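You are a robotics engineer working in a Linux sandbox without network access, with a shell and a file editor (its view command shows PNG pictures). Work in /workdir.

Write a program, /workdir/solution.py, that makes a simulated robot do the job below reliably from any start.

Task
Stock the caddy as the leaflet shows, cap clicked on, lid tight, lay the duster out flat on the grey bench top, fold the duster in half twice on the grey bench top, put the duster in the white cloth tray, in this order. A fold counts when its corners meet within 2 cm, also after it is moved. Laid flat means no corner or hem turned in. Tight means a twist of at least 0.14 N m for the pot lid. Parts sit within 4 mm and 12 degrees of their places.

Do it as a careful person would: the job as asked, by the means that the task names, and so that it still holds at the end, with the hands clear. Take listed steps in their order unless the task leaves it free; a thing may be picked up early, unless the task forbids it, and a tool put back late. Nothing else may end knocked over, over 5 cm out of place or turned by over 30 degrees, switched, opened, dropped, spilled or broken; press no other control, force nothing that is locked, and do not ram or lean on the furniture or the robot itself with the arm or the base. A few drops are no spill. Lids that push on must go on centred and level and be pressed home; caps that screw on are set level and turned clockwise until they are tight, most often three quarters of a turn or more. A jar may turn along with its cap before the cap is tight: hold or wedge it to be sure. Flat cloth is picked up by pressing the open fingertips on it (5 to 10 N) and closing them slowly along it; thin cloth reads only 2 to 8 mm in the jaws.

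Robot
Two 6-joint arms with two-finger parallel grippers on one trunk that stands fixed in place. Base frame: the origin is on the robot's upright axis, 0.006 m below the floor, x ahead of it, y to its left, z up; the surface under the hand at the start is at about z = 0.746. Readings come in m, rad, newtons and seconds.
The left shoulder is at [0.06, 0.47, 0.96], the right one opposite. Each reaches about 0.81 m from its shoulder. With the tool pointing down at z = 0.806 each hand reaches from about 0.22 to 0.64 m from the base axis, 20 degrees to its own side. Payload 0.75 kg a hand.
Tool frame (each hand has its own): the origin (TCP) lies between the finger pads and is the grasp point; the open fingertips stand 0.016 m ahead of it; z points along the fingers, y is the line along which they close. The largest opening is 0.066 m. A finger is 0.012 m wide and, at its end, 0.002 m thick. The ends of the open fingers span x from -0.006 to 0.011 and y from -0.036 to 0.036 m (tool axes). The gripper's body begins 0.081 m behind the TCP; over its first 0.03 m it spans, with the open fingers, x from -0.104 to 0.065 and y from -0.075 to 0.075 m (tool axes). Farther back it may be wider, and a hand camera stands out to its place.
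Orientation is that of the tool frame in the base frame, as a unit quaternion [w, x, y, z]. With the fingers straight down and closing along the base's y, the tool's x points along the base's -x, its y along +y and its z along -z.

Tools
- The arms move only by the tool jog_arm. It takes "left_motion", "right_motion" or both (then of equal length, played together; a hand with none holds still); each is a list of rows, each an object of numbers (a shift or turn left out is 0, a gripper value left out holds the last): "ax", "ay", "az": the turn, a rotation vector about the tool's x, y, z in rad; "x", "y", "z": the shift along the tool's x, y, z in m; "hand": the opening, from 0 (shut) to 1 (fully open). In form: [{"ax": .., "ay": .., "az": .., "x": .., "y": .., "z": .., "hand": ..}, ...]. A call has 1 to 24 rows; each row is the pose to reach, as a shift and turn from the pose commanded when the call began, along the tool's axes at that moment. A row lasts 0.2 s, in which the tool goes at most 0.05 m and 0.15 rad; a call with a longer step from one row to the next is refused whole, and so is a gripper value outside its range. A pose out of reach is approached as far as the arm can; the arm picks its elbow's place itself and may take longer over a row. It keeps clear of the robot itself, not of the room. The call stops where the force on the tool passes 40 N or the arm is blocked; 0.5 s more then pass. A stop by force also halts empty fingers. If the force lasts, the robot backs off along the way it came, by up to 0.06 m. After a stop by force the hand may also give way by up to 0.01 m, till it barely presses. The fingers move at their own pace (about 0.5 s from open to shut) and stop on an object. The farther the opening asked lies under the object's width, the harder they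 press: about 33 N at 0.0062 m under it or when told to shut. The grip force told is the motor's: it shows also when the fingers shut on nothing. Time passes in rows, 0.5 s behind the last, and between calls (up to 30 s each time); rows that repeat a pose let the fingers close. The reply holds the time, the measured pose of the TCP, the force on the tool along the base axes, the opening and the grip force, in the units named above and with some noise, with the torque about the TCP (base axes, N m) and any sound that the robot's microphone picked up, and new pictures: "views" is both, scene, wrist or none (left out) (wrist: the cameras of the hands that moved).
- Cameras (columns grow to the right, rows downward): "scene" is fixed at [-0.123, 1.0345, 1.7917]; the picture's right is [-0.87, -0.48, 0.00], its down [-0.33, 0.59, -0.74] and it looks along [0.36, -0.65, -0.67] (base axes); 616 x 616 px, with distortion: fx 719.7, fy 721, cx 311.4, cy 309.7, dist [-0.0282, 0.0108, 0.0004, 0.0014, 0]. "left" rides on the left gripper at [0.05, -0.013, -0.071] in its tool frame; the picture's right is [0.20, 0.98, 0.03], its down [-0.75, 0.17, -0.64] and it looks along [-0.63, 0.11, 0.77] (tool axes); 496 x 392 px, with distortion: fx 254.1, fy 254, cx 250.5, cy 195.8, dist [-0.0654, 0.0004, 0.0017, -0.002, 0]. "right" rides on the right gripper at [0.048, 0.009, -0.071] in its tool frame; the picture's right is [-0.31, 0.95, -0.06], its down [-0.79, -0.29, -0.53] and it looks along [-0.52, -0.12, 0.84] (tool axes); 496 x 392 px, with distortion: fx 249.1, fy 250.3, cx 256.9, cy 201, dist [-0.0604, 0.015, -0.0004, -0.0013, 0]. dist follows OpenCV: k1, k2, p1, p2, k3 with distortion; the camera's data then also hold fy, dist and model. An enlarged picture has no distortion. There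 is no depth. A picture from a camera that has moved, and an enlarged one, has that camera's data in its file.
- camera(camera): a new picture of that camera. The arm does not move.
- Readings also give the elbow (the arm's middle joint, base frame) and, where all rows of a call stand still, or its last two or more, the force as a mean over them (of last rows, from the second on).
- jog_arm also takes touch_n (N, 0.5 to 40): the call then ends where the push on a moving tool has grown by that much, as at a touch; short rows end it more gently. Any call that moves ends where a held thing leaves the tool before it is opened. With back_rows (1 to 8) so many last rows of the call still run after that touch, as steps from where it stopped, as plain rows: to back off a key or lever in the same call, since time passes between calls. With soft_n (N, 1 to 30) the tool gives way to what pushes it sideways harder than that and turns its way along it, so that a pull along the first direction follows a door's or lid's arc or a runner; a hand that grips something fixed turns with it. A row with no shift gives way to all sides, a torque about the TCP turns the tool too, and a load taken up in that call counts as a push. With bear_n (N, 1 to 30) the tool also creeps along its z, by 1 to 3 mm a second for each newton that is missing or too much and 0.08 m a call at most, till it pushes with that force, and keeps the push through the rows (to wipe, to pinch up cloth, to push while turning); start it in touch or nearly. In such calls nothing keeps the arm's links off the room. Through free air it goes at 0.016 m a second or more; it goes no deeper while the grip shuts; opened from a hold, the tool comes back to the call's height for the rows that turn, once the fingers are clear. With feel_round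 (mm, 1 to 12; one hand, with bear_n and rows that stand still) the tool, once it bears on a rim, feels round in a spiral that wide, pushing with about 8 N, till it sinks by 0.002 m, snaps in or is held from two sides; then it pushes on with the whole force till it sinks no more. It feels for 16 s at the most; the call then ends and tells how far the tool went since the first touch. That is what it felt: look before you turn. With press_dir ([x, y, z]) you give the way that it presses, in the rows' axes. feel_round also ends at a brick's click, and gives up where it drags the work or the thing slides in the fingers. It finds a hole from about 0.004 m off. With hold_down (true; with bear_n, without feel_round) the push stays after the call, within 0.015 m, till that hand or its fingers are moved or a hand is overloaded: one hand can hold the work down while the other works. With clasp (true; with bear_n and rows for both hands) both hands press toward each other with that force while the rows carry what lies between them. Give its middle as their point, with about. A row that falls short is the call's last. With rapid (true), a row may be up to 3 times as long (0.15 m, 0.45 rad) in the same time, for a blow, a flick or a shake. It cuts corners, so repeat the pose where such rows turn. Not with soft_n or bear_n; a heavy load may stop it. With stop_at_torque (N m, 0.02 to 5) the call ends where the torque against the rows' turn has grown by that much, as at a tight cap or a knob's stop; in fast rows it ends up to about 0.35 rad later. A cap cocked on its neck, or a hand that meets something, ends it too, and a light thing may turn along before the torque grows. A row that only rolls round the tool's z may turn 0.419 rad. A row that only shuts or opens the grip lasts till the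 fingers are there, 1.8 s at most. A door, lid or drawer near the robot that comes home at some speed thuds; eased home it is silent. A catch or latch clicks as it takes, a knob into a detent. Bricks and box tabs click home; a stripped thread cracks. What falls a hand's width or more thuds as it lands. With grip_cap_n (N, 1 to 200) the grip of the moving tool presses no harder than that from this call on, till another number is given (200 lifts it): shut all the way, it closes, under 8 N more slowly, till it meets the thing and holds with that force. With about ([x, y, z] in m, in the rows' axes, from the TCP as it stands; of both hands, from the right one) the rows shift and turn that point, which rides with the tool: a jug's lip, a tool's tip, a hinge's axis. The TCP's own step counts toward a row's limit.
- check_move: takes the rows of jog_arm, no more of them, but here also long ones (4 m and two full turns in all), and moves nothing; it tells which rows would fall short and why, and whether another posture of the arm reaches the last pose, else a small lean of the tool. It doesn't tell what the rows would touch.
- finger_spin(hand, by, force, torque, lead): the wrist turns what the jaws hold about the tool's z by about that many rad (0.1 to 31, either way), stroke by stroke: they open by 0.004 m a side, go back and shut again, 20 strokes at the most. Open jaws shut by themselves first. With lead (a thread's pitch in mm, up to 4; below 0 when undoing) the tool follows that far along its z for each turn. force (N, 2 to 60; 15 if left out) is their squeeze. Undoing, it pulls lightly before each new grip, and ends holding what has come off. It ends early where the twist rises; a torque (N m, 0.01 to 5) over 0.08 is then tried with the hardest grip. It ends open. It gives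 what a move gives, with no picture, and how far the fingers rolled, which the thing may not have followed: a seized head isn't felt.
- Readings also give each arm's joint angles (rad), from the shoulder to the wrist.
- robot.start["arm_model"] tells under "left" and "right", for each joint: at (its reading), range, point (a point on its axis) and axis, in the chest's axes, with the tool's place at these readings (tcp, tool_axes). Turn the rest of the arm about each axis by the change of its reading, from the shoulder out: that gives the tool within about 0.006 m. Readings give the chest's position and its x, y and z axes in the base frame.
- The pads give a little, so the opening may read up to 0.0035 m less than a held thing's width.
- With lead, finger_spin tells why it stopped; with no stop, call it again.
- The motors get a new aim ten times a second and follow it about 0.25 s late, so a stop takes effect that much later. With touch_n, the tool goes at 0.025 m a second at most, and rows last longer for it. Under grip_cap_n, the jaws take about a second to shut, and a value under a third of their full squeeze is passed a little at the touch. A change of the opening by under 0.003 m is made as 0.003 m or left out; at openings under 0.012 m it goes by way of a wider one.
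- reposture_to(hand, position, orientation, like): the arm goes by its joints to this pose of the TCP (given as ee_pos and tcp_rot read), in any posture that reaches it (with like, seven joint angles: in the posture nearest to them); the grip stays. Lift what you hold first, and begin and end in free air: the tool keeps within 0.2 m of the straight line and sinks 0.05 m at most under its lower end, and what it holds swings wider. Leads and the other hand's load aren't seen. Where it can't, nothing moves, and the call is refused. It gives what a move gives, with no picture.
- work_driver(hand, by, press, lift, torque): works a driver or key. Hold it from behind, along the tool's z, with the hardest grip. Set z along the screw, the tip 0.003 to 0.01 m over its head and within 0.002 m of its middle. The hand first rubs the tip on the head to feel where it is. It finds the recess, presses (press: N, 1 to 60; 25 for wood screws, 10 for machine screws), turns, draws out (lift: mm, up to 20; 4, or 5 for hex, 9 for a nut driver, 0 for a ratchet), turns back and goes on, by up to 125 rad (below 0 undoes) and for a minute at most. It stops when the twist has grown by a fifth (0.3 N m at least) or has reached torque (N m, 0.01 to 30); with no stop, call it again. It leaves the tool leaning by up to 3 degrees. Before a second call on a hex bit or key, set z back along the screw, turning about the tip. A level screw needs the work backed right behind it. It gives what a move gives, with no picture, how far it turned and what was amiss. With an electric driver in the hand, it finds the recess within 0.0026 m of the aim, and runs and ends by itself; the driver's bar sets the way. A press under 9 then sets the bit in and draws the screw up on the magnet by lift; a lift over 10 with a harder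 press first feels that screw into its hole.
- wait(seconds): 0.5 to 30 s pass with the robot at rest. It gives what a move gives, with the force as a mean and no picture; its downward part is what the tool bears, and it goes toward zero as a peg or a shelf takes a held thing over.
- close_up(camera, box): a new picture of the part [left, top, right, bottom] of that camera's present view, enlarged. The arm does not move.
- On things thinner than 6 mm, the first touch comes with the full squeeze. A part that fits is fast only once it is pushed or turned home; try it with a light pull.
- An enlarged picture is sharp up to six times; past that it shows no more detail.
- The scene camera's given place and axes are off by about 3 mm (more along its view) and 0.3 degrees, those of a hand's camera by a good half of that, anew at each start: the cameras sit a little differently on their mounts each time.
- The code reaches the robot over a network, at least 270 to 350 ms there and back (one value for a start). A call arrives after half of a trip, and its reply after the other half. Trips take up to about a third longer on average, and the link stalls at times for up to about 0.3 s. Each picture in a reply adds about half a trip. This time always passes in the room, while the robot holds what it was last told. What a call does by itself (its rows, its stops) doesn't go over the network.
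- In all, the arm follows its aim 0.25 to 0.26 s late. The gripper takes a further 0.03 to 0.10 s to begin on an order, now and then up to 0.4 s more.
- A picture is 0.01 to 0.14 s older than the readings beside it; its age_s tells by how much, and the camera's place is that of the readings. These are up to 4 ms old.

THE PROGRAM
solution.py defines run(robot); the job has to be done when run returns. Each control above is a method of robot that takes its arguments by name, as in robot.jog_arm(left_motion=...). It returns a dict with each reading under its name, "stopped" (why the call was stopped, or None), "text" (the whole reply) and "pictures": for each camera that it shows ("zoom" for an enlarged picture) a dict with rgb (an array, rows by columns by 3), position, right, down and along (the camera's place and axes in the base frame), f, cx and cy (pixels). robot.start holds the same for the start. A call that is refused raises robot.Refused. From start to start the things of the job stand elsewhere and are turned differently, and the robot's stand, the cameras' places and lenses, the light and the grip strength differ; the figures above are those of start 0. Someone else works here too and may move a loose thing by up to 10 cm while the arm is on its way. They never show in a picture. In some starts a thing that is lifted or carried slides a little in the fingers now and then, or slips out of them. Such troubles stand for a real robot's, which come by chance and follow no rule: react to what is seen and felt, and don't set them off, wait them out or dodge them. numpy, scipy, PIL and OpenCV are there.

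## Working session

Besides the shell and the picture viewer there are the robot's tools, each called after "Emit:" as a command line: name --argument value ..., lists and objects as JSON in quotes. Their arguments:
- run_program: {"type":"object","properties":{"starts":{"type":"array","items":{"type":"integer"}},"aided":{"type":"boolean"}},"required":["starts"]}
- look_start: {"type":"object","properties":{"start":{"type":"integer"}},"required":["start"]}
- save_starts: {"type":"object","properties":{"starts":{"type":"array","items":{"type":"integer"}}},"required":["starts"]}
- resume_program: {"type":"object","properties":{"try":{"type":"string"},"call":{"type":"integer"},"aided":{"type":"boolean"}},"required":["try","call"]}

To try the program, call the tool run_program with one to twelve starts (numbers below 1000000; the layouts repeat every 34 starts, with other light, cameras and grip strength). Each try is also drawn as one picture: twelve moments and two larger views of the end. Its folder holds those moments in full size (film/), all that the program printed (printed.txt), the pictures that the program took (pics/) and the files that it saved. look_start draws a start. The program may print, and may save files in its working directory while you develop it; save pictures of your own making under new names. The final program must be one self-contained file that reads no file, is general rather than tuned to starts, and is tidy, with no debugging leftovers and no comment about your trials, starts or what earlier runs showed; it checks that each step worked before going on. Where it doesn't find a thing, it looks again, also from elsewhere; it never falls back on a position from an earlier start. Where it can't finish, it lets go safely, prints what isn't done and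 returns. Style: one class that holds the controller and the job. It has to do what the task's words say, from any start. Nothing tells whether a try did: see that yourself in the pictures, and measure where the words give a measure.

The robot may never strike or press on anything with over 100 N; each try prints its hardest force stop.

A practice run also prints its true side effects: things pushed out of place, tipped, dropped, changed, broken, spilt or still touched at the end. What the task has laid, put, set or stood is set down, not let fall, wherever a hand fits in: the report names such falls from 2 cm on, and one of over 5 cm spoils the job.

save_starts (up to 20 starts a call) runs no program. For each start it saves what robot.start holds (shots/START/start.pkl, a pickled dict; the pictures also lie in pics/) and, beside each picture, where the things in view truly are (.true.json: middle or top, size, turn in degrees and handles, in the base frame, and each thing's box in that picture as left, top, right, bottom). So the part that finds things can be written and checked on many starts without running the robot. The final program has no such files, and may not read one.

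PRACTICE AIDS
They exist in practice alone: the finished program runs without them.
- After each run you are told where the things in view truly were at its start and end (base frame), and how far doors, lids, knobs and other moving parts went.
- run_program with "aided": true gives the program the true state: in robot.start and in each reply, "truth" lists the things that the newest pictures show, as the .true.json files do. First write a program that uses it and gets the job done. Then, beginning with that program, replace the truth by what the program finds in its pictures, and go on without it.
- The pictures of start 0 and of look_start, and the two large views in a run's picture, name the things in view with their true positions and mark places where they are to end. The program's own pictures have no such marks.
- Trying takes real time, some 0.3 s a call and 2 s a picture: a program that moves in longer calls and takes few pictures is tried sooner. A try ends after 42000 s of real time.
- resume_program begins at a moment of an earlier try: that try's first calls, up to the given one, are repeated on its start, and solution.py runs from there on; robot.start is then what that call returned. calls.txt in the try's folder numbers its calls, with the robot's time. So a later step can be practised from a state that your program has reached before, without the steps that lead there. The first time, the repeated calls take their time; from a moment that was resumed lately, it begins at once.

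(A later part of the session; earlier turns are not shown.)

View /workdir/tmp/o.png

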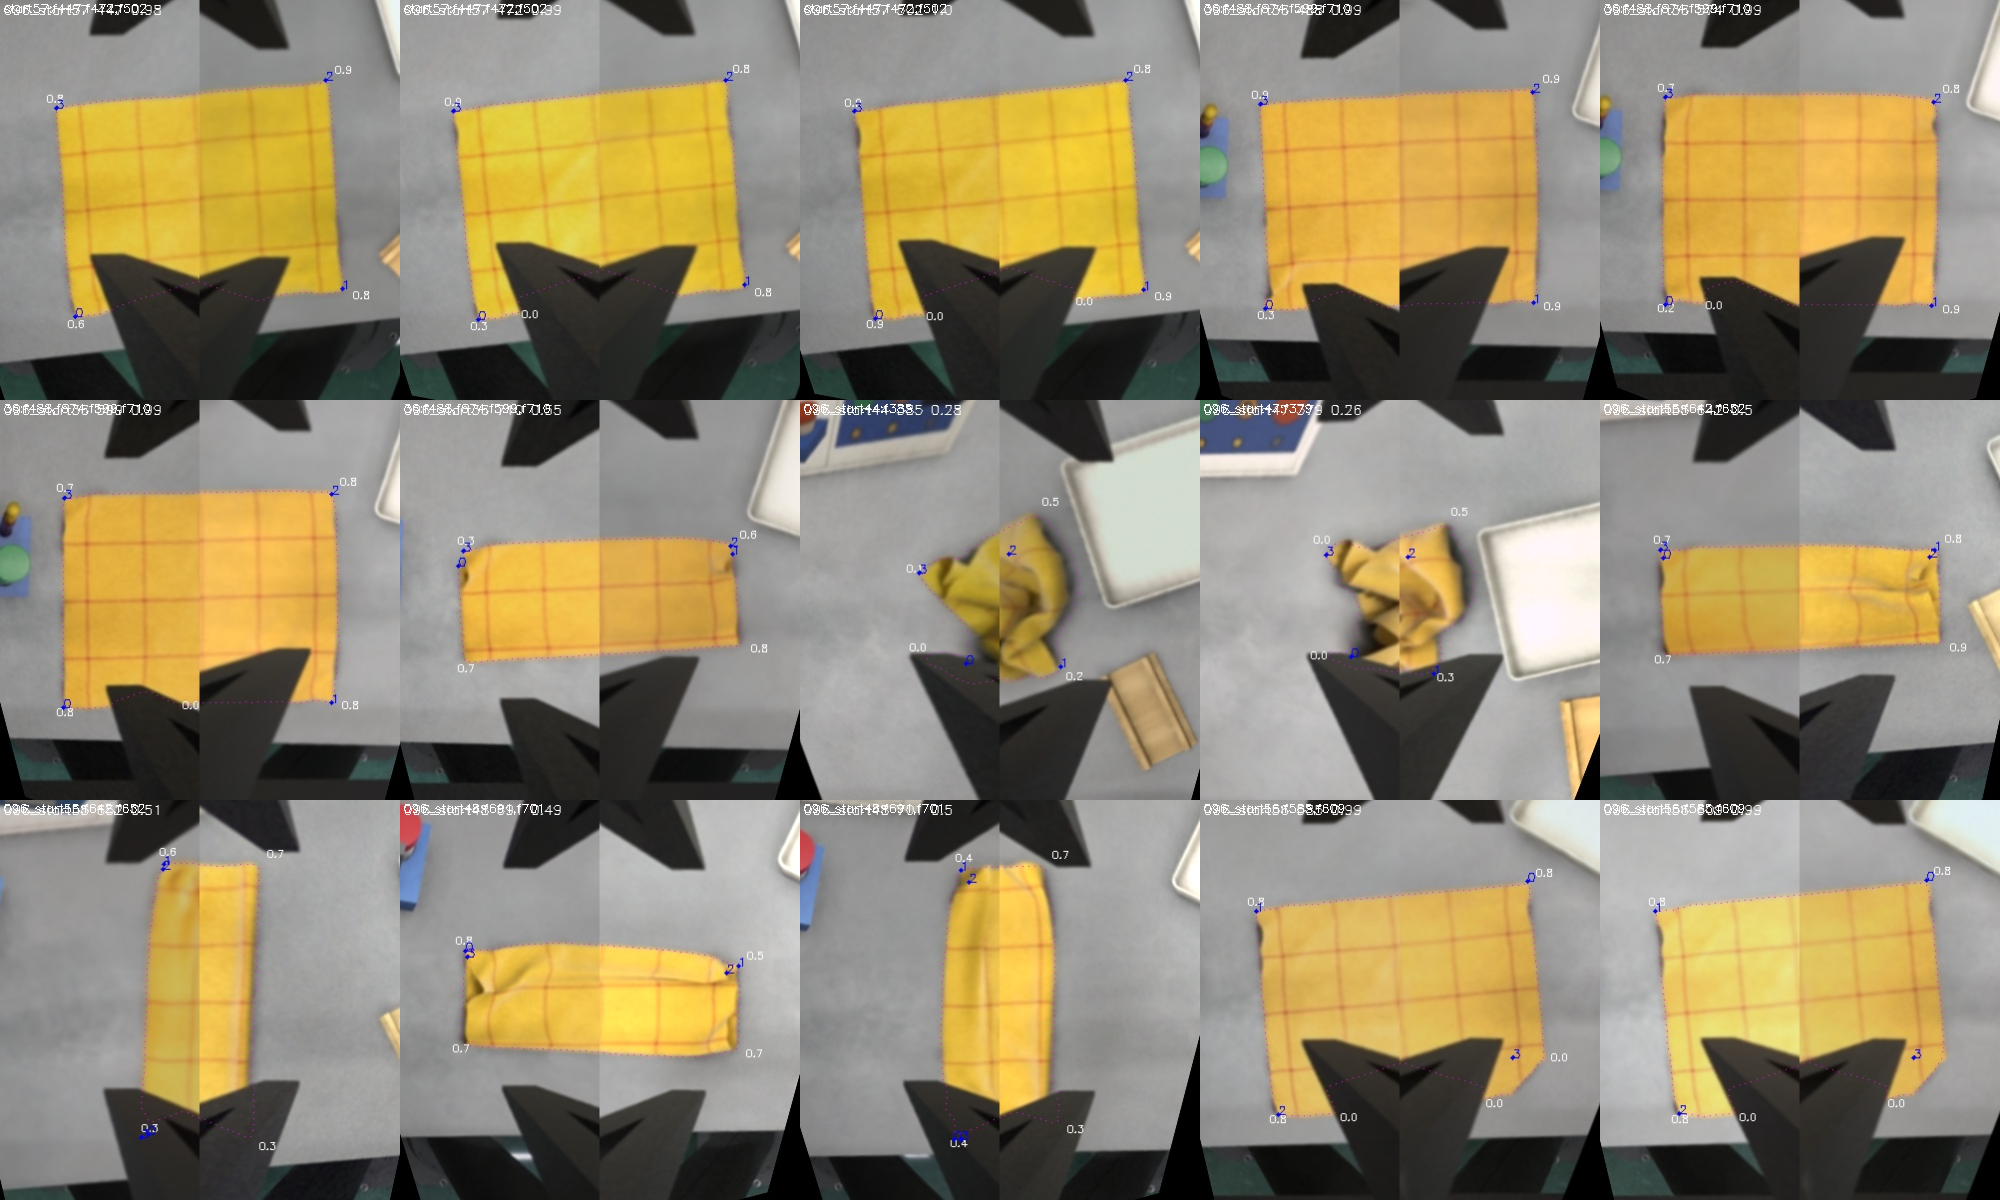

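```bash
cd /workdir && cat > tmp/t4.py <<'EOF'
from dev.util import *
def masks(r):
    W=views(r);n=[int(l[1:].split()[0]) for l in open(f'runs/{r}/notes.txt') if ' cloth area' in l];out={}
    for h,d in (('left',1),('right',0)):
        vs=[load(W[k-d]) for k in n[::2]];m=np.max([v['hsv'][...,2] for v in vs],0)<.55
        out[h]=(vs[0],1-cv2.dilate(m.astype(np.float32),np.ones((9,9))),W[n[0]-d])
    return out
R=['096_start57','096_start36','096_start55','096_start47'];M={r:masks(r) for r in R};J={r:state(r,'site') for r in R}
for aside,xl,xr in [(.185,0,0),(.1,0,0),(.1,-.12,0),(.1,0,-.12),(.08,-.12,0),(.08,0,-.12),(.06,-.14,.02),(.06,.02,-.14),(.1,-.06,-.06),(.08,-.06,-.06),(.12,-.13,0),(.12,0,-.13)]:
    out=[]
    for r in R:
      for dx in (-.03,.04):
        j=J[r];c=j.site[:3,3]+dx*EX;g=level_grid(c,.3,.004);seen=0;qs={}
        for h,x in zip(HANDS,(xl,xr)):
            a=c-aside*SENSE[h]*EY+x*EX;q=qs[h]=j.outlook(h,a,.4,SENSE[h]*np.pi/2-bearing(a-SHOULDER[h]))
            f,l=M[r][h][2];v=load((f,dict(l,frame=j.tool(h,q)@j.mount[h])));seen=np.maximum(seen,sample(M[r][h][1],project(v,g)))
        d=np.abs(g-c)[...,:2].max(-1);out.append((int(1000*d[seen<.5].min(initial=.3)),int(1000*j.hand_gap(qs))))
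    print(aside,xl,xr,out)
EOF
PYTHONPATH=$PYTHONPATH:. python tmp/t4.py; cat tmp/cz.py; tmp/n.sh '096_start55' 'SNAP down|track' | tail -4 | cut -c1-250;  tmp/n.sh '096_start48' 'SNAP down|cloth track' | cut -c1-250
```

```text
0.185 0 0 [(103, 284), (103, 284), (120, 285), (120, 285), (124, 274), (124, 274), (87, 307), (87, 307)]
0.1 0 0 [(76, 114), (80, 151), (120, 115), (120, 115), (99, 104), (99, 141), (68, 137), (72, 176)]
0.1 -0.12 0 [(180, 133), (179, 133), (204, 140), (204, 140), (195, 127), (215, 146), (180, 154), (180, 180)]
0.1 0 -0.12 [(196, 135), (196, 156), (164, 129), (163, 129), (179, 124), (180, 124), (188, 154), (188, 154)]
0.08 -0.12 0 [(180, 101), (179, 101), (188, 110), (188, 110), (195, 97), (200, 110), (180, 119), (180, 143)]
0.08 0 -0.12 [(196, 103), (196, 119), (164, 95), (163, 95), (179, 93), (180, 93), (188, 120), (188, 120)]
0.06 -0.14 0.02 [(192, 113), (192, 102), (176, 125), (176, 114), (188, 115), (188, 102), (208, 130), (208, 147)]
0.06 0.02 -0.14 [(208, 113), (208, 122), (168, 105), (168, 100), (172, 109), (172, 95), (184, 124), (184, 124)]
0.1 -0.06 -0.06 [(136, 114), (136, 114), (144, 115), (144, 115), (136, 104), (136, 104), (128, 137), (128, 137)]
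0.08 -0.06 -0.06 [(136, 74), (136, 74), (144, 76), (144, 76), (136, 64), (136, 64), (128, 97), (132, 139)]
0.12 -0.13 0 [(180, 173), (179, 173), (204, 179), (204, 179), (195, 166), (196, 166), (188, 194), (188, 221)]
0.12 0 -0.13 [(200, 175), (208, 196), (164, 170), (163, 170), (179, 163), (180, 163), (196, 195), (196, 195)]
"""cz.py COLS HALF RUN:n ... : crops round the true corners in picture n"""
from dev.util import *
import re
cols,half=int(sys.argv[1]),float(sys.argv[2]);ims=[]
for a in sys.argv[3:]:
    r,ns=a.split(':');V=views(r);j=state(r,'site')
    for n in ns.split(','):
        n,ks=(n.split('/')+['0123'])[:2];e=V[int(n)];v=load(e)
        d=[t for t in e[1]['reply']['truth'] if t['name']=='duster'][0];C=carry(inverse(j.to_true()),np.array(d['own_corners']))
        for k in ks:
            p=project(v,C[int(k)]);s=150/(half*v['f']/length(C[int(k)]-v['eye'])) if 'f' in v else 150/length(project(v,C[int(k)]+half*e[1]['frame'][:3,0])-p)
            M=np.array([[s,0,150-s*p[0]],[0,s,150-s*p[1]]]);im=cv2.warpAffine(bgr(v['image']),M,(300,300),flags=cv2.INTER_CUBIC)
            for i,q in enumerate(project(v,C)@M[:,:2].T+M[:,2]): cv2.circle(im,tuple(np.clip(q,-99,999).astype(int)),1,(255,0,0),-1)
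            cv2.putText(im,f'{r[4:]}:{n}/{k}',(3,12),0,.45,(255,255,255));ims.append(im)
while len(ims)%cols: ims.append(ims[0]*0)
mont(ims,'tmp/o.png',cols)
[670 1237.1] SNAP down [[434, 205, 1], [397, -146, 7], [430, -134, 1], [422, 217, 1]] [0.0037, 0.002] [6, 8]
[692 1282.2] SNAP down [[421, 197, 1], [380, -155, 7], [402, -119, 1], [407, 220, 1]] [0.0027, 0.0027] [4, 5]
[714 1324.5] SNAP down [[419, 185, 1], [349, -106, 4], [448, -116, 1], [383, 225, 1]] [0.0044, 0.0029] [6, 5]
[739 1368.4] SNAP down [[273, 206, 2], [280, -147, 1], [506, -126, 1], [510, 188, 1]] [0.0023, 0.0027] [3, 10]
== 096_start48
[417 782.5] SNAP down [[312, 139, 1], [318, -164, 9], [567, -192, 1], [538, 163, 1]] [0.0026, 0.0029] [5, 6]
[443 823.1] cloth track [2.01, 2.09] [491. 157.] [ 488. -196.] 0.353 [[486, 153, 7], [477, -182, 18], [298, -168, 77], [298, 130, 83]]
[447 827.7] cloth track [2.01, 1.58] [500. 153.49] [ 486. -185.49] 0.3393 [[487, 153, 6], [473, -182, 18], [409, -168, 74], [418, 138, 79]]
[451 831.4] cloth track [1.82, 1.55] [504.31 154.85] [ 490.69 -180.85] 0.336 [[490, 155, 6], [473, -180, 18], [446, -164, 43], [463, 142, 48]]
[453 835.9] SNAP down [[497, 159, 1], [481, -178, 18], [467, -167, 2], [482, 142, 3]] [0.0026, 0.0019] [6, 8]
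[474 876.4] SNAP down [[417, 149, 1], [382, -168, 1], [432, -199, 1], [423, 152, 1]] [0.0032, 0.0026] [5, 5]
[496 918.1] SNAP down [[418, 159, 1], [394, -165, 1], [435, -188, 1], [422, 161, 1]] [0.0032, 0.0022] [5, 5]
[518 959.9] SNAP down [[500, 132, 1], [446, -88, 1], [525, -166, 1], [505, 136, 1]] [0.0026, 0.0022] [3, 5]
[554 1022.9] SNAP down [[503, 127, 11], [317, -65, 2], [494, -186, 23], [509, 138, 1]] [0.0032, 0.0016] [5, 8]
[601 1105.1] SNAP down [[423, 104, 5], [321, -186, 1], [531, -105, 3], [403, 190, 1]] [0.0022, 0.0022] [3, 6]
[627 1153.0] SNAP down [[275, 150, 9], [281, -198, 6], [503, -163, 1], [516, 141, 3]] [0.0022, 0.0026] [4, 11]
[651 1195.2] SNAP down [[323, 149, 1], [316, -176, 1], [555, -194, 1], [559, 155, 5]] [0.0019, 0.0026] [2, 4]
[676 1233.6] cloth track [2.07, 2.07] [477. 173.] [ 483. -190.] 0.363 [[474, 170, 1], [480, -181, 11], [288, -168, 85], [294, 129, 81]]
[680 1238.1] cloth track [2.0, 1.81] [470.07 177.48] [ 467.93 -176.48] 0.354 [[465, 173, 1], [463, -177, 11], [400, -158, 80], [400, 145, 78]]
[684 1241.7] cloth track [1.97, 1.86] [470.07 180.5 ] [ 469.93 -174.5 ] 0.355 [[466, 175, 1], [463, -175, 14], [425, -147, 51], [431, 154, 49]]
[686 1246.3] SNAP down [[466, 178, 1], [458, -169, 28], [445, -142, 3], [451, 163, 3]] [0.0026, 0.0026] [4, 7]
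[719 1316.1] SNAP down [[406, 156, 14], [382, -186, 2], [433, -178, 1], [421, 173, 1]] [0.0019, 0.0026] [3, 7]
[740 1359.0] SNAP down [[355, 155, 1], [358, -193, 3], [505, -166, 1], [510, 130, 1]] [0.0022, 0.0022] [2, 2]
[764 1401.2] SNAP down [[272, 158, 5], [280, -194, 1], [504, -166, 2], [509, 137, 1]] [0.0026, 0.0022] [4, 4]
```

```bash
cd /workdir && cat > tmp/f1.py <<'EOF'
"""f1.py GLOB: first folds: top minus bottom corner (outward, sideways-out), at set-down and after; bottom's shift"""
import sys,glob,re,numpy as np
for g in sys.argv[1:]:
  for r in sorted(glob.glob('runs/'+g)):
    T=D=None
    for l in open(r+'/notes.txt'):
        m=re.search(r'\[\[.*?\]\]',l)
        if not m or 'None' in m[0]: continue
        if 'cloth track' in l: T=np.array(eval(m[0]),float);D=None
        elif 'SNAP down' in l and T is not None: D=np.array(eval(m[0]),float);nd=l[1:].split()[0]
        elif ' cloth area' in l:
            if D is not None:
                E=np.array(eval(m[0]),float);o=T[:,2].argsort();b=sorted(o[:2],key=lambda i:-T[i,1]);t=sorted(o[2:],key=lambda i:-T[i,1]);s=np.sign(T[b,0].mean()-T[t,0].mean())
                f=lambda A:' '.join('%4d,%3d'%(A[k,0]*s,A[k,1]*(1-2*k)) for k in (0,1))
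                print(r[5:],nd,'far ' if s>0 else 'near','| down',f(D[t]-D[b]),'| end',f(E[t]-E[b]),'| bottom moved',f(D[b]-T[b]),'then',f(E[b]-D[b]),'z',T[b,2].astype(int),re.search(r'sides \[(.*?)\] dent (\d+)',l)[0].replace('.',''))
            T=D=None
EOF
python tmp/f1.py '09[3-6]*'; python tmp/show.py 4 500 096_start55:635,637 096_start48:684,686 096_start36:705 096_start58:580 095_start42:710 095_start52:653
```

```text
093_start13 655 near | down    1,-27   19,-17 | end   10, 10   25,  0 | bottom moved    0,  2   -7,  2 then   15,-15   23, 13 z [1 1] sides [360 140 362 137] dent 12
095_start38 532 near | down  -20,-24  -15,-22 | end  -18,-20   -3, -1 | bottom moved   -8,  2   -1, -1 then   10,  2   12,  3 z [7 4] sides [357 141 361 136] dent 6
095_start42 710 near | down  -31, -8  -18,-17 | end  -11,  3  -13, -4 | bottom moved    6,-16    4,  3 then   23,  5   22,  1 z [13  2] sides [354 135 359 133] dent 5
095_start49 573 far  | down  -17,-18  -12,-18 | end   -7, -2    3, -1 | bottom moved    0,  3   11,  3 then   14,  1   10, -3 z [1 8] sides [362 139 360 136] dent 6
095_start51 521 near | down  -37,-18  -23,-27 | end  -39,-18  -10,-12 | bottom moved   11, -9    6,  4 then   17, -5   17,  5 z [1 3] sides [361 135 356 134] dent 8
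095_start52 653 far  | down  -22,-10  -16,-14 | end  -10, -3  -15, -2 | bottom moved    5,  2    1, -1 then   14, -5   14,  8 z [8 7] sides [358 134 359 140] dent 9
095_start53 881 near | down  -19,-28  -25,-14 | end  -13,-17  -17, 10 | bottom moved    0,  0    0,  1 then   23, 10   14, -6 z [20  6] sides [364 139 362 135] dent 11
095_start54 532 near | down  -33,-21  -16,-17 | end  -15,  6   -6, -1 | bottom moved    5, -4    7,  2 then   18, -1   23,  2 z [3 1] sides [352 137 363 129] dent 15
096_start36 705 far  | down    4,-24  -17,-25 | end   20, -6   10, -3 | bottom moved  -11,  6    3,  0 then   -2, -2    1,  5 z [1 3] sides [363 144 358 153] dent 14
096_start48 453 far  | down  -15,-17  -14,-11 | end   -1, -8   23,  5 | bottom moved    7,  4    8, -2 then   18,  4    3,  7 z [ 6 18] sides [362 150 356 141] dent 18
096_start48 686 far  | down  -15,-15  -13,-27 | end   -8, -2  -10,-15 | bottom moved    0,  3   -5, -6 then   20,  4    9,  4 z [ 1 14] sides [363 138 356 137] dent 14
096_start55 637 far  | down   -8,-13  -17,-15 | end   10,  5   -9, -6 | bottom moved   -1,  2    4,  6 then    1,-12   18,  9 z [1 8] sides [364 126 365 142] dent 8
096_start58 580 far  | down  -16,-15  -18,-18 | end    2, -6   -5,  1 | bottom moved    6,  3    2,  7 then   10, -1   14,  2 z [1 1] sides [363 133 357 135] dent 10
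```

View /workdir/tmp/o.png

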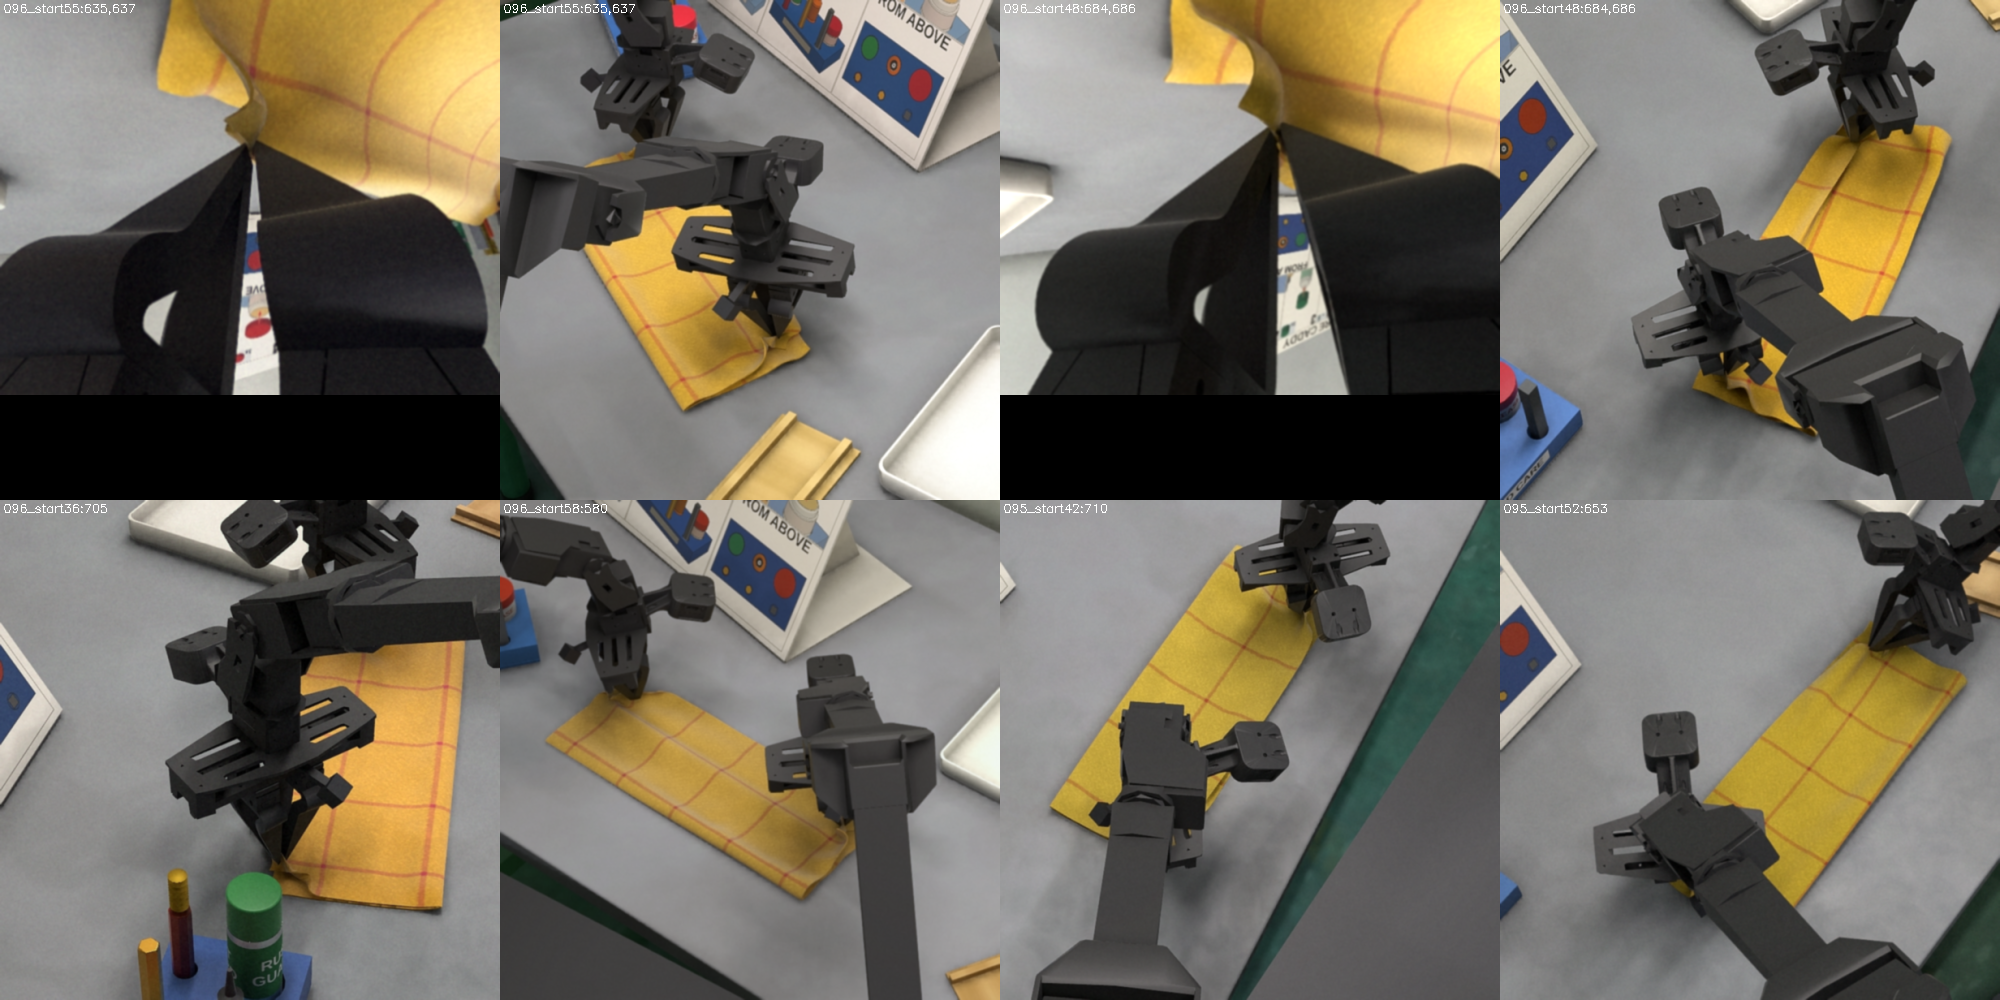

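```bash
cd /workdir && ls -t tmp/*.py | tr '\n' ' '; echo; ls; grep -l -i -E "midline|spine|ridge|middle line" tmp/*.py src_bak_0*/7*.py | tr '\n' ' '; for b in src_bak_0*; do echo "== $b"; grep -h -A1 -E "def (fold|half|lay|drape)" $b/7*.py 2>/dev/null | grep -v '^--' | cut -c1-170; done; cat NOTES* notes* 2>/dev/null | head -50
```

```text
tmp/f1.py tmp/t4.py tmp/y4.py tmp/e2.py tmp/t3.py tmp/t2.py tmp/t1.py tmp/k3.py tmp/e1.py tmp/chain3.py tmp/p2.py tmp/p1.py tmp/tr.py tmp/cz.py tmp/gap.py tmp/y3.py tmp/e4.py tmp/k6.py tmp/e3.py tmp/k5.py tmp/k4.py tmp/chain2.py tmp/chain.py tmp/seq.py tmp/k2.py tmp/k1.py tmp/v1.py tmp/x1.py tmp/a.py tmp/sb.py tmp/hb2.py tmp/hb3.py tmp/hb.py tmp/x5.py tmp/f.py tmp/x6.py tmp/e.py tmp/z.py tmp/cl.py tmp/d.py tmp/c.py tmp/x4.py tmp/x3.py tmp/x2.py tmp/b.py tmp/w9.py tmp/w8.py tmp/w7.py tmp/w6.py tmp/w5.py tmp/w4.py tmp/w3.py tmp/w2.py tmp/w1.py tmp/z3.py tmp/z2.py tmp/z1.py tmp/y9.py tmp/y8.py tmp/y7.py tmp/y6.py tmp/y5.py tmp/y2.py tmp/lay3.py tmp/h1.py tmp/lay2.py tmp/lay.py tmp/r11.py tmp/r9.py tmp/b5.py tmp/lg.py tmp/show.py tmp/y1.py tmp/b4.py tmp/b3.py tmp/b2.py tmp/b1.py tmp/drift.py tmp/g1.py tmp/f3.py tmp/f2.py tmp/x9.py tmp/x8.py tmp/x7.py tmp/jj.py tmp/k.py tmp/x5b.py tmp/s0.py tmp/c0.py tmp/t.py tmp/prof.py tmp/col.py tmp/kin.py tmp/pnp2.py tmp/lag.py tmp/plot.py tmp/pnp.py tmp/cad.py tmp/mont.py tmp/tab.py 
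build.py
dev
pics
py
runs
shots
solution.py
src
src_bak_059
src_bak_075
src_bak_082
src_bak_084
src_bak_087
src_bak_092
src_bak_093
src_bak_095
src_bak_095b
start0
tmp
tmp/d.py src_bak_059/70_cloth.py src_bak_093/70_cloth.py == src_bak_059
    def lay_down(self, ends, way, drop):
        """Lower cloth that hangs from the fingers while they go along a way, so that it lies out behind them; let go."""
    def fold(self, rim, spots, across, drop, crease, width, thickness):
        """Lift the duster at some spots of its middle line, so that it hangs double, and lay it down so.
    def fold_lengthwise(self):
        rim = self.see_duster()
    def fold_across(self):
        rim = self.see_duster()
== src_bak_075
    def lay_hem(self, site, span, stops):
        """Bring the held hem by way of some stops to its place on a site, and stroke its corners out."""
    def fold(self, rim, size, site):
        """Hang the duster by its near end, lay the far half down the other way up and the near half back over it.
== src_bak_082
    def lay_hem(self, site, span, stops):
        """Bring the held hem by way of some stops to its place on a site, and stroke its corners out."""
    def fold(self, rim, size, site):
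        """Hang the duster by its near end, lay the far half down the other way up and the near half back over it.
    def fold_over(self, rim):
        """Take the far end of the once folded duster from both sides and turn it over onto the near end."""
== src_bak_084
    def lay_hem(self, site, span, stops):
        """Bring the held hem by way of some stops to its place on a site, and stroke its corners out."""
    def fold_lengthwise(self, rim):
        """Hang the duster by a long hem, lay the other half down the other way up, and the held half back over it."""
    def folding_place(self):
        """Where on the site the once folded duster leaves both hands most room to turn its end over."""
    def fold_across(self, rim):
        """Turn the once folded duster to lie end on, its open side to the left, and then its near end over onto the far one."""
    def fold_duster(self):
        """Lay the duster out flat and fold it twice; each look at it tells what is to be done next."""
== src_bak_087
    def lay_hem(self, site, span, stops):
        """Bring the held hem by way of some stops to its place on a site, and stroke its corners out."""
    def fold_lengthwise(self, rim):
        """Hang the duster by a long hem, lay the other half down the other way up, and the held half back over it."""
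    def folding_place(self):
        """Where on the site the once folded duster leaves both hands most room to turn its end over."""
    def fold_across(self, rim):
        """Turn the once folded duster to lie end on, its open side to the left, and then its near end over onto the far one."""
    def fold_duster(self):
        """Lay the duster out flat and fold it twice; each look at it tells what is to be done next."""
== src_bak_092
    def lay_hem(self, site, span, stops):
        """Bring the held hem by way of some stops to its place on a site, and stroke its corners out."""
    def fold_lengthwise(self, rim):
        """Hang the duster by a long hem, lay the other half down the other way up, and the held half back over it."""
    def folding_place(self):
        """Where on the site the once folded duster leaves both hands most room to turn its end over."""
    def fold_across(self, rim):
        """Turn the once folded duster to lie end on, its open side to the left, and then its near end over onto the far one."""
    def fold_duster(self):
        """Lay the duster out flat and fold it twice; each look at it tells what is to be done next."""
== src_bak_093
    def lay_hem(self, line, span, stops, beyond=0.0):
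        """Bring the held hem by way of some stops down to a line, stroke its corners out and brush on so far beyond them."""
    def fold_lengthwise(self, rim):
        """Hang the duster by a long hem, lay the other half down the other way up, and the held half back over it."""
    def folding_place(self):
        """Where on the site the once folded duster leaves both hands most room to turn its end over."""
    def fold_across(self, rim):
        """Turn the once folded duster to lie end on, its open side to the left, and then its near end over onto the far one."""
    def fold_duster(self):
        """Lay the duster out flat and fold it twice; each look at it tells what is to be done next."""
== src_bak_095
    def lay_hem(self, line, span, stops):
        """Bring the held hem by way of some stops down to a line, and stroke its corners out."""
    def fold_lengthwise(self, rim):
        """Hang the duster by a long hem, lay the other half down the other way up, and the held half back over it."""
    def folding_place(self):
        """Where on the site the once folded duster leaves both hands most room to turn its end over."""
    def fold_across(self, rim):
        """Turn the once folded duster to lie end on, its open side to the left, and then its near end over onto the far one."""
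    def fold_duster(self):
        """Lay the duster out flat and fold it twice; each look at it tells what is to be done next."""
== src_bak_095b
    def lay_hem(self, line, span, stops):
        """Bring the held hem by way of some stops down to a line, and stroke its corners out."""
    def fold_lengthwise(self, rim):
        """Hang the duster by a long hem, lay the other half down the other way up, and the held half back over it."""
    def folding_place(self):
        """Where on the site the once folded duster leaves both hands most room to turn its end over."""
    def fold_across(self, rim):
        """Turn the once folded duster to lie end on, its open side to the left, and then its near end over onto the far one."""
    def fold_duster(self):
        """Lay the duster out flat and fold it twice; each look at it tells what is to be done next."""
```

```bash
cd /workdir && python - <<'EOF'
from dev.ed import *
F='70_cloth.py'
sub(F,'''            for hand in HANDS:
                aside = centre - 0.185 * SENSE[hand] * EY
''','''            for hand, aside in zip(HANDS, centre + [(-0.135, 0.1, 0.0), (0.015, -0.1, 0.0)]):
''')
sub(F,"as both hands' cameras see it from above.","as both hands' cameras see it from above; each sees what the other's fingers hide.")
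sub(F,'''        self.sweep([*(self.hem_poses(line, span, *stop) for stop in [*stops, (0.0, 0.028, 0.1, 0.25)]),
                    self.hem_poses(line, span - 0.024, 0.012, 0.01, 0, 0.15), self.hem_poses(line, span, 0.0, 0.004, 0)], 0.012)''',
'''        self.sweep([*(self.hem_poses(line, span, *stop) for stop in [*stops, (0.002, 0.028, 0.1, 0.25)]),
                    self.hem_poses(line, span - 0.02, 0.005, 0.01, 0, 0.15), self.hem_poses(line, span, 0.0, 0.004, 0)], 0.012)''')
EOF
cat > tmp/r1.py <<'EOF'
MARKS=('seen',)
def holds(corners,angle,out=0.,height=0.,half=.136,slant=0.,tilts=(.8,1.0),inset=.025,depth=.018):
    H={};rise=0.002+height+0.002*angle+(half-inset)*(.85*np.sin(angle)+.15*np.sin(angle)**4)
    for hand,corner in corners.items():
        inward,upward=SENSE[hand]*EY,SENSE[hand]*UP;along=unit(inward+slant*EX)
        R=about_y(min(angle,.95*np.pi))@turn(tilts[int(angle>np.pi/2)]*np.cos(angle)*np.cross(UP,along))@np.column_stack([np.cross(upward,along),upward,along])
        H[hand]=corner@pose(R,(half-(half-inset)*np.cos(angle))*EX+(depth-out)*inward+rise*UP)
    return H
def experiment(j):
    v=next_variant()
    for at,gap in v['trials']:
        rim=j.see_duster();frame=j.frame_of(rim,j.site[:3,0]);box=rim_box(rim);along=frame[:3,0]
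        corners={h:pose(frame[:3,:3],box[(box@frame[:3,:3]@[1,SENSE[h],0]).argmin()]) for h in HANDS}
        st=j.pair_up({h:j.stances(h,carry(corners[h],[at,SENSE[h]*.014,0]),along) for h in HANDS})[1]
        aimed=j.take_aim(st,rim);corners={h:aimed[h]@inverse(st[h])@corners[h] for h in HANDS};st=aimed
        outward=dict.fromkeys(HANDS,-along)
        j.touch_down(j.raised(st,0,outward,OPENING/2),OPENING)
        j.stroke(st,np.r_[OPENING,OPENING,np.linspace(OPENING,gap,6),gap],v.get('force',4.5),outward)
        for h in HANDS: j.peek(h,'gathered',at,gap)
        j.sweep([j.raised(st,.06,outward,gap/2)],.015,touching=False)
        H=holds(corners,0);widths=np.r_[np.linspace(.032,0,6),0];upper={h:SENSE[h]*H[h][:3,1] for h in HANDS}
        def opened(out,ahead,height=0.): return {h:shifted(t,ahead*along+widths[0]/2*upper[h]) for h,t in holds(corners,0,out,height).items()}
        ahead=at-gap/2-.008-.025
        j.hover_over(opened(.05,ahead,.03),widths[0])
        j.sweep([opened(.04,ahead,.006)],.012,touching=False)
        for h in HANDS: j.peek(h,'before')
        j.press(j.sweep_rows([opened(.035,ahead),opened(.006,ahead)],.007),widths[0],1.5)
        for h in HANDS: j.peek(h,'in')
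        j.sweep([opened(0,0)],.008)
        j.stroke(H,widths,0.,upper)
        for h in HANDS: j.note('overhang',h,j.overhang(h,corners[h]),j.width(h),j.own(),j.tips(h)[:3,3]*1000)
        j.sweep([holds(corners,.3)],.012);j.snap('lifted',frame[:3,3],(.3,.38,.05));j.sweep([holds(corners,0,0,.003)],.012)
        j.stroke(holds(corners,0,0,.003),np.array([0,.014,.02,.02]),0.,upper)
        j.sweep([holds(corners,0,o,.008+.5*o) for o in (.03,.07)],.012,touching=False)
    j.see_duster()
EOF
echo "trials=[(.14,.03),(.11,.03),(.085,.025)]" > tmp/queue.txt; python build.py tmp/r1.py; ls runs/096_start57/state*seen*| head -8
```

```text
unused: {'work'} set()
runs/096_start57/state_400_seen.pkl
runs/096_start57/state_409_seen.pkl
runs/096_start57/state_418_seen.pkl
runs/096_start57/state_447_seen.pkl
runs/096_start57/state_472_seen.pkl
runs/096_start57/state_502_seen.pkl
runs/096_start57/state_528_seen.pkl
runs/096_start57/state_554_seen.pkl
```

Emit:
resume_program --try "096_start57" --call 472 --aided true

```text
start 57: the program ran to its end; ended at 1032 s after 87 calls; force stops 2, the hardest at 44 N; side effects: none; picture: runs/097_start57/film.png
truly, at the start (base frame, m): care caddy middle [0.552, 0.241, 0.747], turned -105.0 degrees; spray can middle [0.53, 0.072, 0.783], turned 171.0 degrees; grease pot middle [0.322, 0.303, 0.758], turned -160.0 degrees; oil bottle middle [0.297, 0.017, 0.782], turned -89.0 degrees; wire brush middle [0.43, -0.414, 0.745], turned 42.0 degrees; brass rod middle [0.385, -0.414, 0.748], turned 42.0 degrees; polishing stone middle [0.332, -0.41, 0.738], turned 6.0 degrees; can cap middle [0.396, 0.013, 0.746], turned -72.0 degrees; pot lid middle [0.512, 0.389, 0.738], turned -11.0 degrees; duster middle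 [0.537, -0.112, 0.75], its own corners [[0.459, -0.037, 0.733], [0.445, -0.153, 0.736], [0.617, -0.122, 0.733], [0.621, -0.012, 0.739]], 27% lying open; grey bench top top [0.601, -0.057, 0.732], turned -84.0 degrees; white cloth tray top [0.704, -0.385, 0.736], turned -73.0 degrees; tool rest middle [0.373, -0.343, 0.738], turned -138.0 degrees
truly, at the end (base frame, m): care caddy middle [0.623, 0.381, 0.747], turned -102.0 degrees; spray can middle [0.655, 0.441, 0.79], turned -161.0 degrees; grease pot middle [0.627, 0.321, 0.765], turned 104.0 degrees; oil bottle middle [0.642, 0.382, 0.789], turned 28.0 degrees; wire brush middle [0.605, 0.45, 0.795], turned 167.0 degrees; brass rod middle [0.594, 0.393, 0.794], turned 125.0 degrees; polishing stone middle [0.579, 0.332, 0.789], turned -12.0 degrees; can cap middle [0.655, 0.441, 0.833], turned -31.0 degrees; pot lid middle [0.627, 0.321, 0.789], turned 48.0 degrees; duster middle [0.413, -0.027, 0.734], its own corners [[0.266, 0.133, 0.733], [0.298, -0.213, 0.735], [0.568, -0.19, 0.733], [0.521, 0.164, 0.733]], 96% lying open; grey bench top top [0.601, -0.057, 0.732], turned -84.0 degrees; white cloth tray top [0.704, -0.385, 0.736], turned -73.0 degrees; tool rest middle [0.375, -0.342, 0.738], turned -137.0 degrees; cloth tray middle [0.704, -0.385, 0.745], turned -73.0 degrees
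```

```bash
cd /workdir; tmp/n.sh '097*' '.' | cut -c1-230
```

```text
== 097_start57
STATE (np.float64(0.0027785902412773783), -1799083658.0568879, '/workdir/runs/096_start57/state_472_seen.pkl')
VARIANT trials=[(.14,.03),(.11,.03),(.085,.025)]
[475 896.9] cloth area 1.006 sides [355. 272. 360. 276.] dent 6 | (0.99, 8) [[263, 132, 1], [308, -215, 6], [575, -189, 1], [535, 165, 1]] 
[477 900.4] aim left [-0.72 -1.31] 1.0
[478 900.4] aim right [-0.42 1.23] 1.0
[482 908.5] SNAP left [[292, 138, 1], [343, -212, 7], [573, -187, 1], [525, 166, 1]] 0.0301 80 [-4.3 3.6 9.3] gathered 0.14 0.03
[483 908.5] SNAP right [[292, 138, 1], [343, -212, 7], [573, -187, 1], [525, 166, 1]] 0.0283 80 [-4. -1.4 9.5] gathered 0.14 0.03
[487 917.3] SNAP left [[289, 135, 1], [333, -212, 6], [573, -187, 1], [526, 166, 1]] 0.0333 347 [-2. 1.2 2.6] before
[488 917.3] SNAP right [[289, 135, 1], [333, -212, 6], [573, -187, 1], [526, 166, 1]] 0.0325 348 [-1.4 -0.9 1.8] before
[490 920.8] SNAP left [[289, 135, 1], [333, -212, 6], [573, -187, 1], [526, 166, 1]] 0.0329 307 [-3.1 9.2 10.6] in
[491 920.8] SNAP right [[289, 135, 1], [333, -212, 6], [573, -187, 1], [526, 166, 1]] 0.0322 307 [ -4.9 -11.3 13.4] in
[494 927.9] overhang left 0.029 0.0014 [[259, 127, 6], [303, -210, 10], [574, -187, 1], [527, 166, 1]] [288.82 118.97 738.04]
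[495 927.9] overhang right 0.0262 0.0018 [[259, 127, 6], [303, -210, 10], [574, -187, 1], [527, 166, 1]] [ 325.73 -195.76 737.49]
[497 930.8] SNAP lifted [[267, 126, 45], [313, -206, 49], [575, -187, 1], [527, 166, 1]] [0.0014, 0.0018] [31, 31]
[503 942.4] cloth area 1.015 sides [354. 278. 360. 276.] dent 8 | (0.99, 8) [[260, 130, 1], [304, -216, 3], [575, -187, 1], [527, 166, 1]] 
[505 945.8] aim left [-0.24 -1.11] 1.0
[506 945.8] aim right [0.22 1.65] 1.0
[510 954.0] SNAP left [[292, 132, 1], [341, -209, 4], [571, -188, 1], [521, 165, 1]] 0.029 78 [-4.7 1.1 12.3] gathered 0.11 0.03
[511 954.0] SNAP right [[292, 132, 1], [342, -209, 4], [571, -188, 1], [521, 165, 1]] 0.028 78 [-2. -0.3 8.6] gathered 0.11 0.03
[515 962.9] SNAP left [[277, 129, 1], [328, -213, 4], [573, -187, 1], [522, 165, 1]] 0.0318 346 [-2.4 1.9 2.2] before
[516 962.9] SNAP right [[277, 129, 1], [328, -213, 4], [573, -187, 1], [522, 165, 1]] 0.0304 345 [-1.1 -0.2 2. ] before
[517 965.9] >> jog_arm stopped in row 6 (left hand): the force on the tool passed its limit at 44 N (the readings are from after the stop); the commanded pose is now the 
[518 965.9] SNAP left [[277, 129, 1], [328, -213, 4], [573, -187, 1], [522, 165, 1]] 0.0318 328 [ 1. -1.2 -0.5] in
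[519 965.9] SNAP right [[277, 129, 1], [328, -213, 4], [573, -187, 1], [522, 165, 1]] 0.0304 329 [ 1.8 2.2 -0.1] in
[522 972.5] overhang left 0.0391 0.0 [[275, 128, 1], [320, -212, 2], [573, -187, 1], [522, 165, 1]] [289.18 116.55 739.79]
[523 972.5] overhang right 0.0375 0.0 [[275, 128, 1], [320, -212, 2], [573, -187, 1], [522, 165, 1]] [ 325.62 -199.85 738.88]
[525 975.4] SNAP lifted [[274, 129, 1], [321, -212, 4], [573, -187, 1], [522, 165, 1]] [0.0, 0.0] [35, 32]
[531 986.9] cloth area 0.956 sides [349. 265. 361. 262.] dent 8 | (0.94, 16) [[274, 130, 1], [320, -213, 4], [573, -187, 1], [522, 165, 1]] 
[533 990.4] aim left [-0.38 -1.45] 0.9048
[534 990.4] aim right [0.5 1.64] 0.9578
[538 998.5] SNAP left [[307, 129, 1], [360, -206, 1], [569, -189, 1], [520, 164, 1]] 0.0248 73 [-4.2 3.4 12.7] gathered 0.085 0.025
[539 998.5] SNAP right [[307, 129, 1], [360, -206, 1], [569, -189, 1], [520, 164, 1]] 0.0248 73 [-4.7 -1.7 11.2] gathered 0.085 0.025
[543 1007.3] SNAP left [[284, 129, 1], [327, -214, 2], [570, -189, 1], [520, 164, 1]] 0.0322 341 [-2.2 1.3 2.4] before
[544 1007.3] SNAP right [[284, 129, 1], [327, -214, 2], [570, -189, 1], [520, 164, 1]] 0.0318 341 [-1.7 -1.3 2. ] before
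[545 1010.4] >> jog_arm stopped in row 7 (left hand): the force on the tool passed its limit at 40 N (the readings are from after the stop); the commanded pose is now the
[546 1010.4] SNAP left [[284, 129, 1], [327, -214, 2], [570, -189, 1], [520, 164, 1]] 0.0322 322 [ 1. -1.1 0. ] in
[547 1010.4] SNAP right [[284, 129, 1], [327, -214, 2], [570, -189, 1], [520, 164, 1]] 0.0311 322 [2.1 2.4 1. ] in
[550 1016.6] overhang left 0.0239 0.0024 [[278, 130, 11], [301, -210, 5], [571, -189, 1], [521, 164, 1]] [297.66 111.92 741.23]
[551 1016.6] overhang right 0.0392 0.0 [[278, 130, 11], [301, -210, 5], [571, -189, 1], [521, 164, 1]] [ 336.9 -193.85 739.58]
[553 1019.5] SNAP lifted [[281, 131, 39], [303, -212, 2], [571, -189, 1], [522, 165, 1]] [0.0024, 0.0] [32, 33]
[559 1031.1] cloth area 0.993 sides [351. 277. 361. 266.] dent 7 | (0.96, 10) [[267, 132, 1], [301, -214, 3], [571, -189, 1], [522, 165, 1]] 
```

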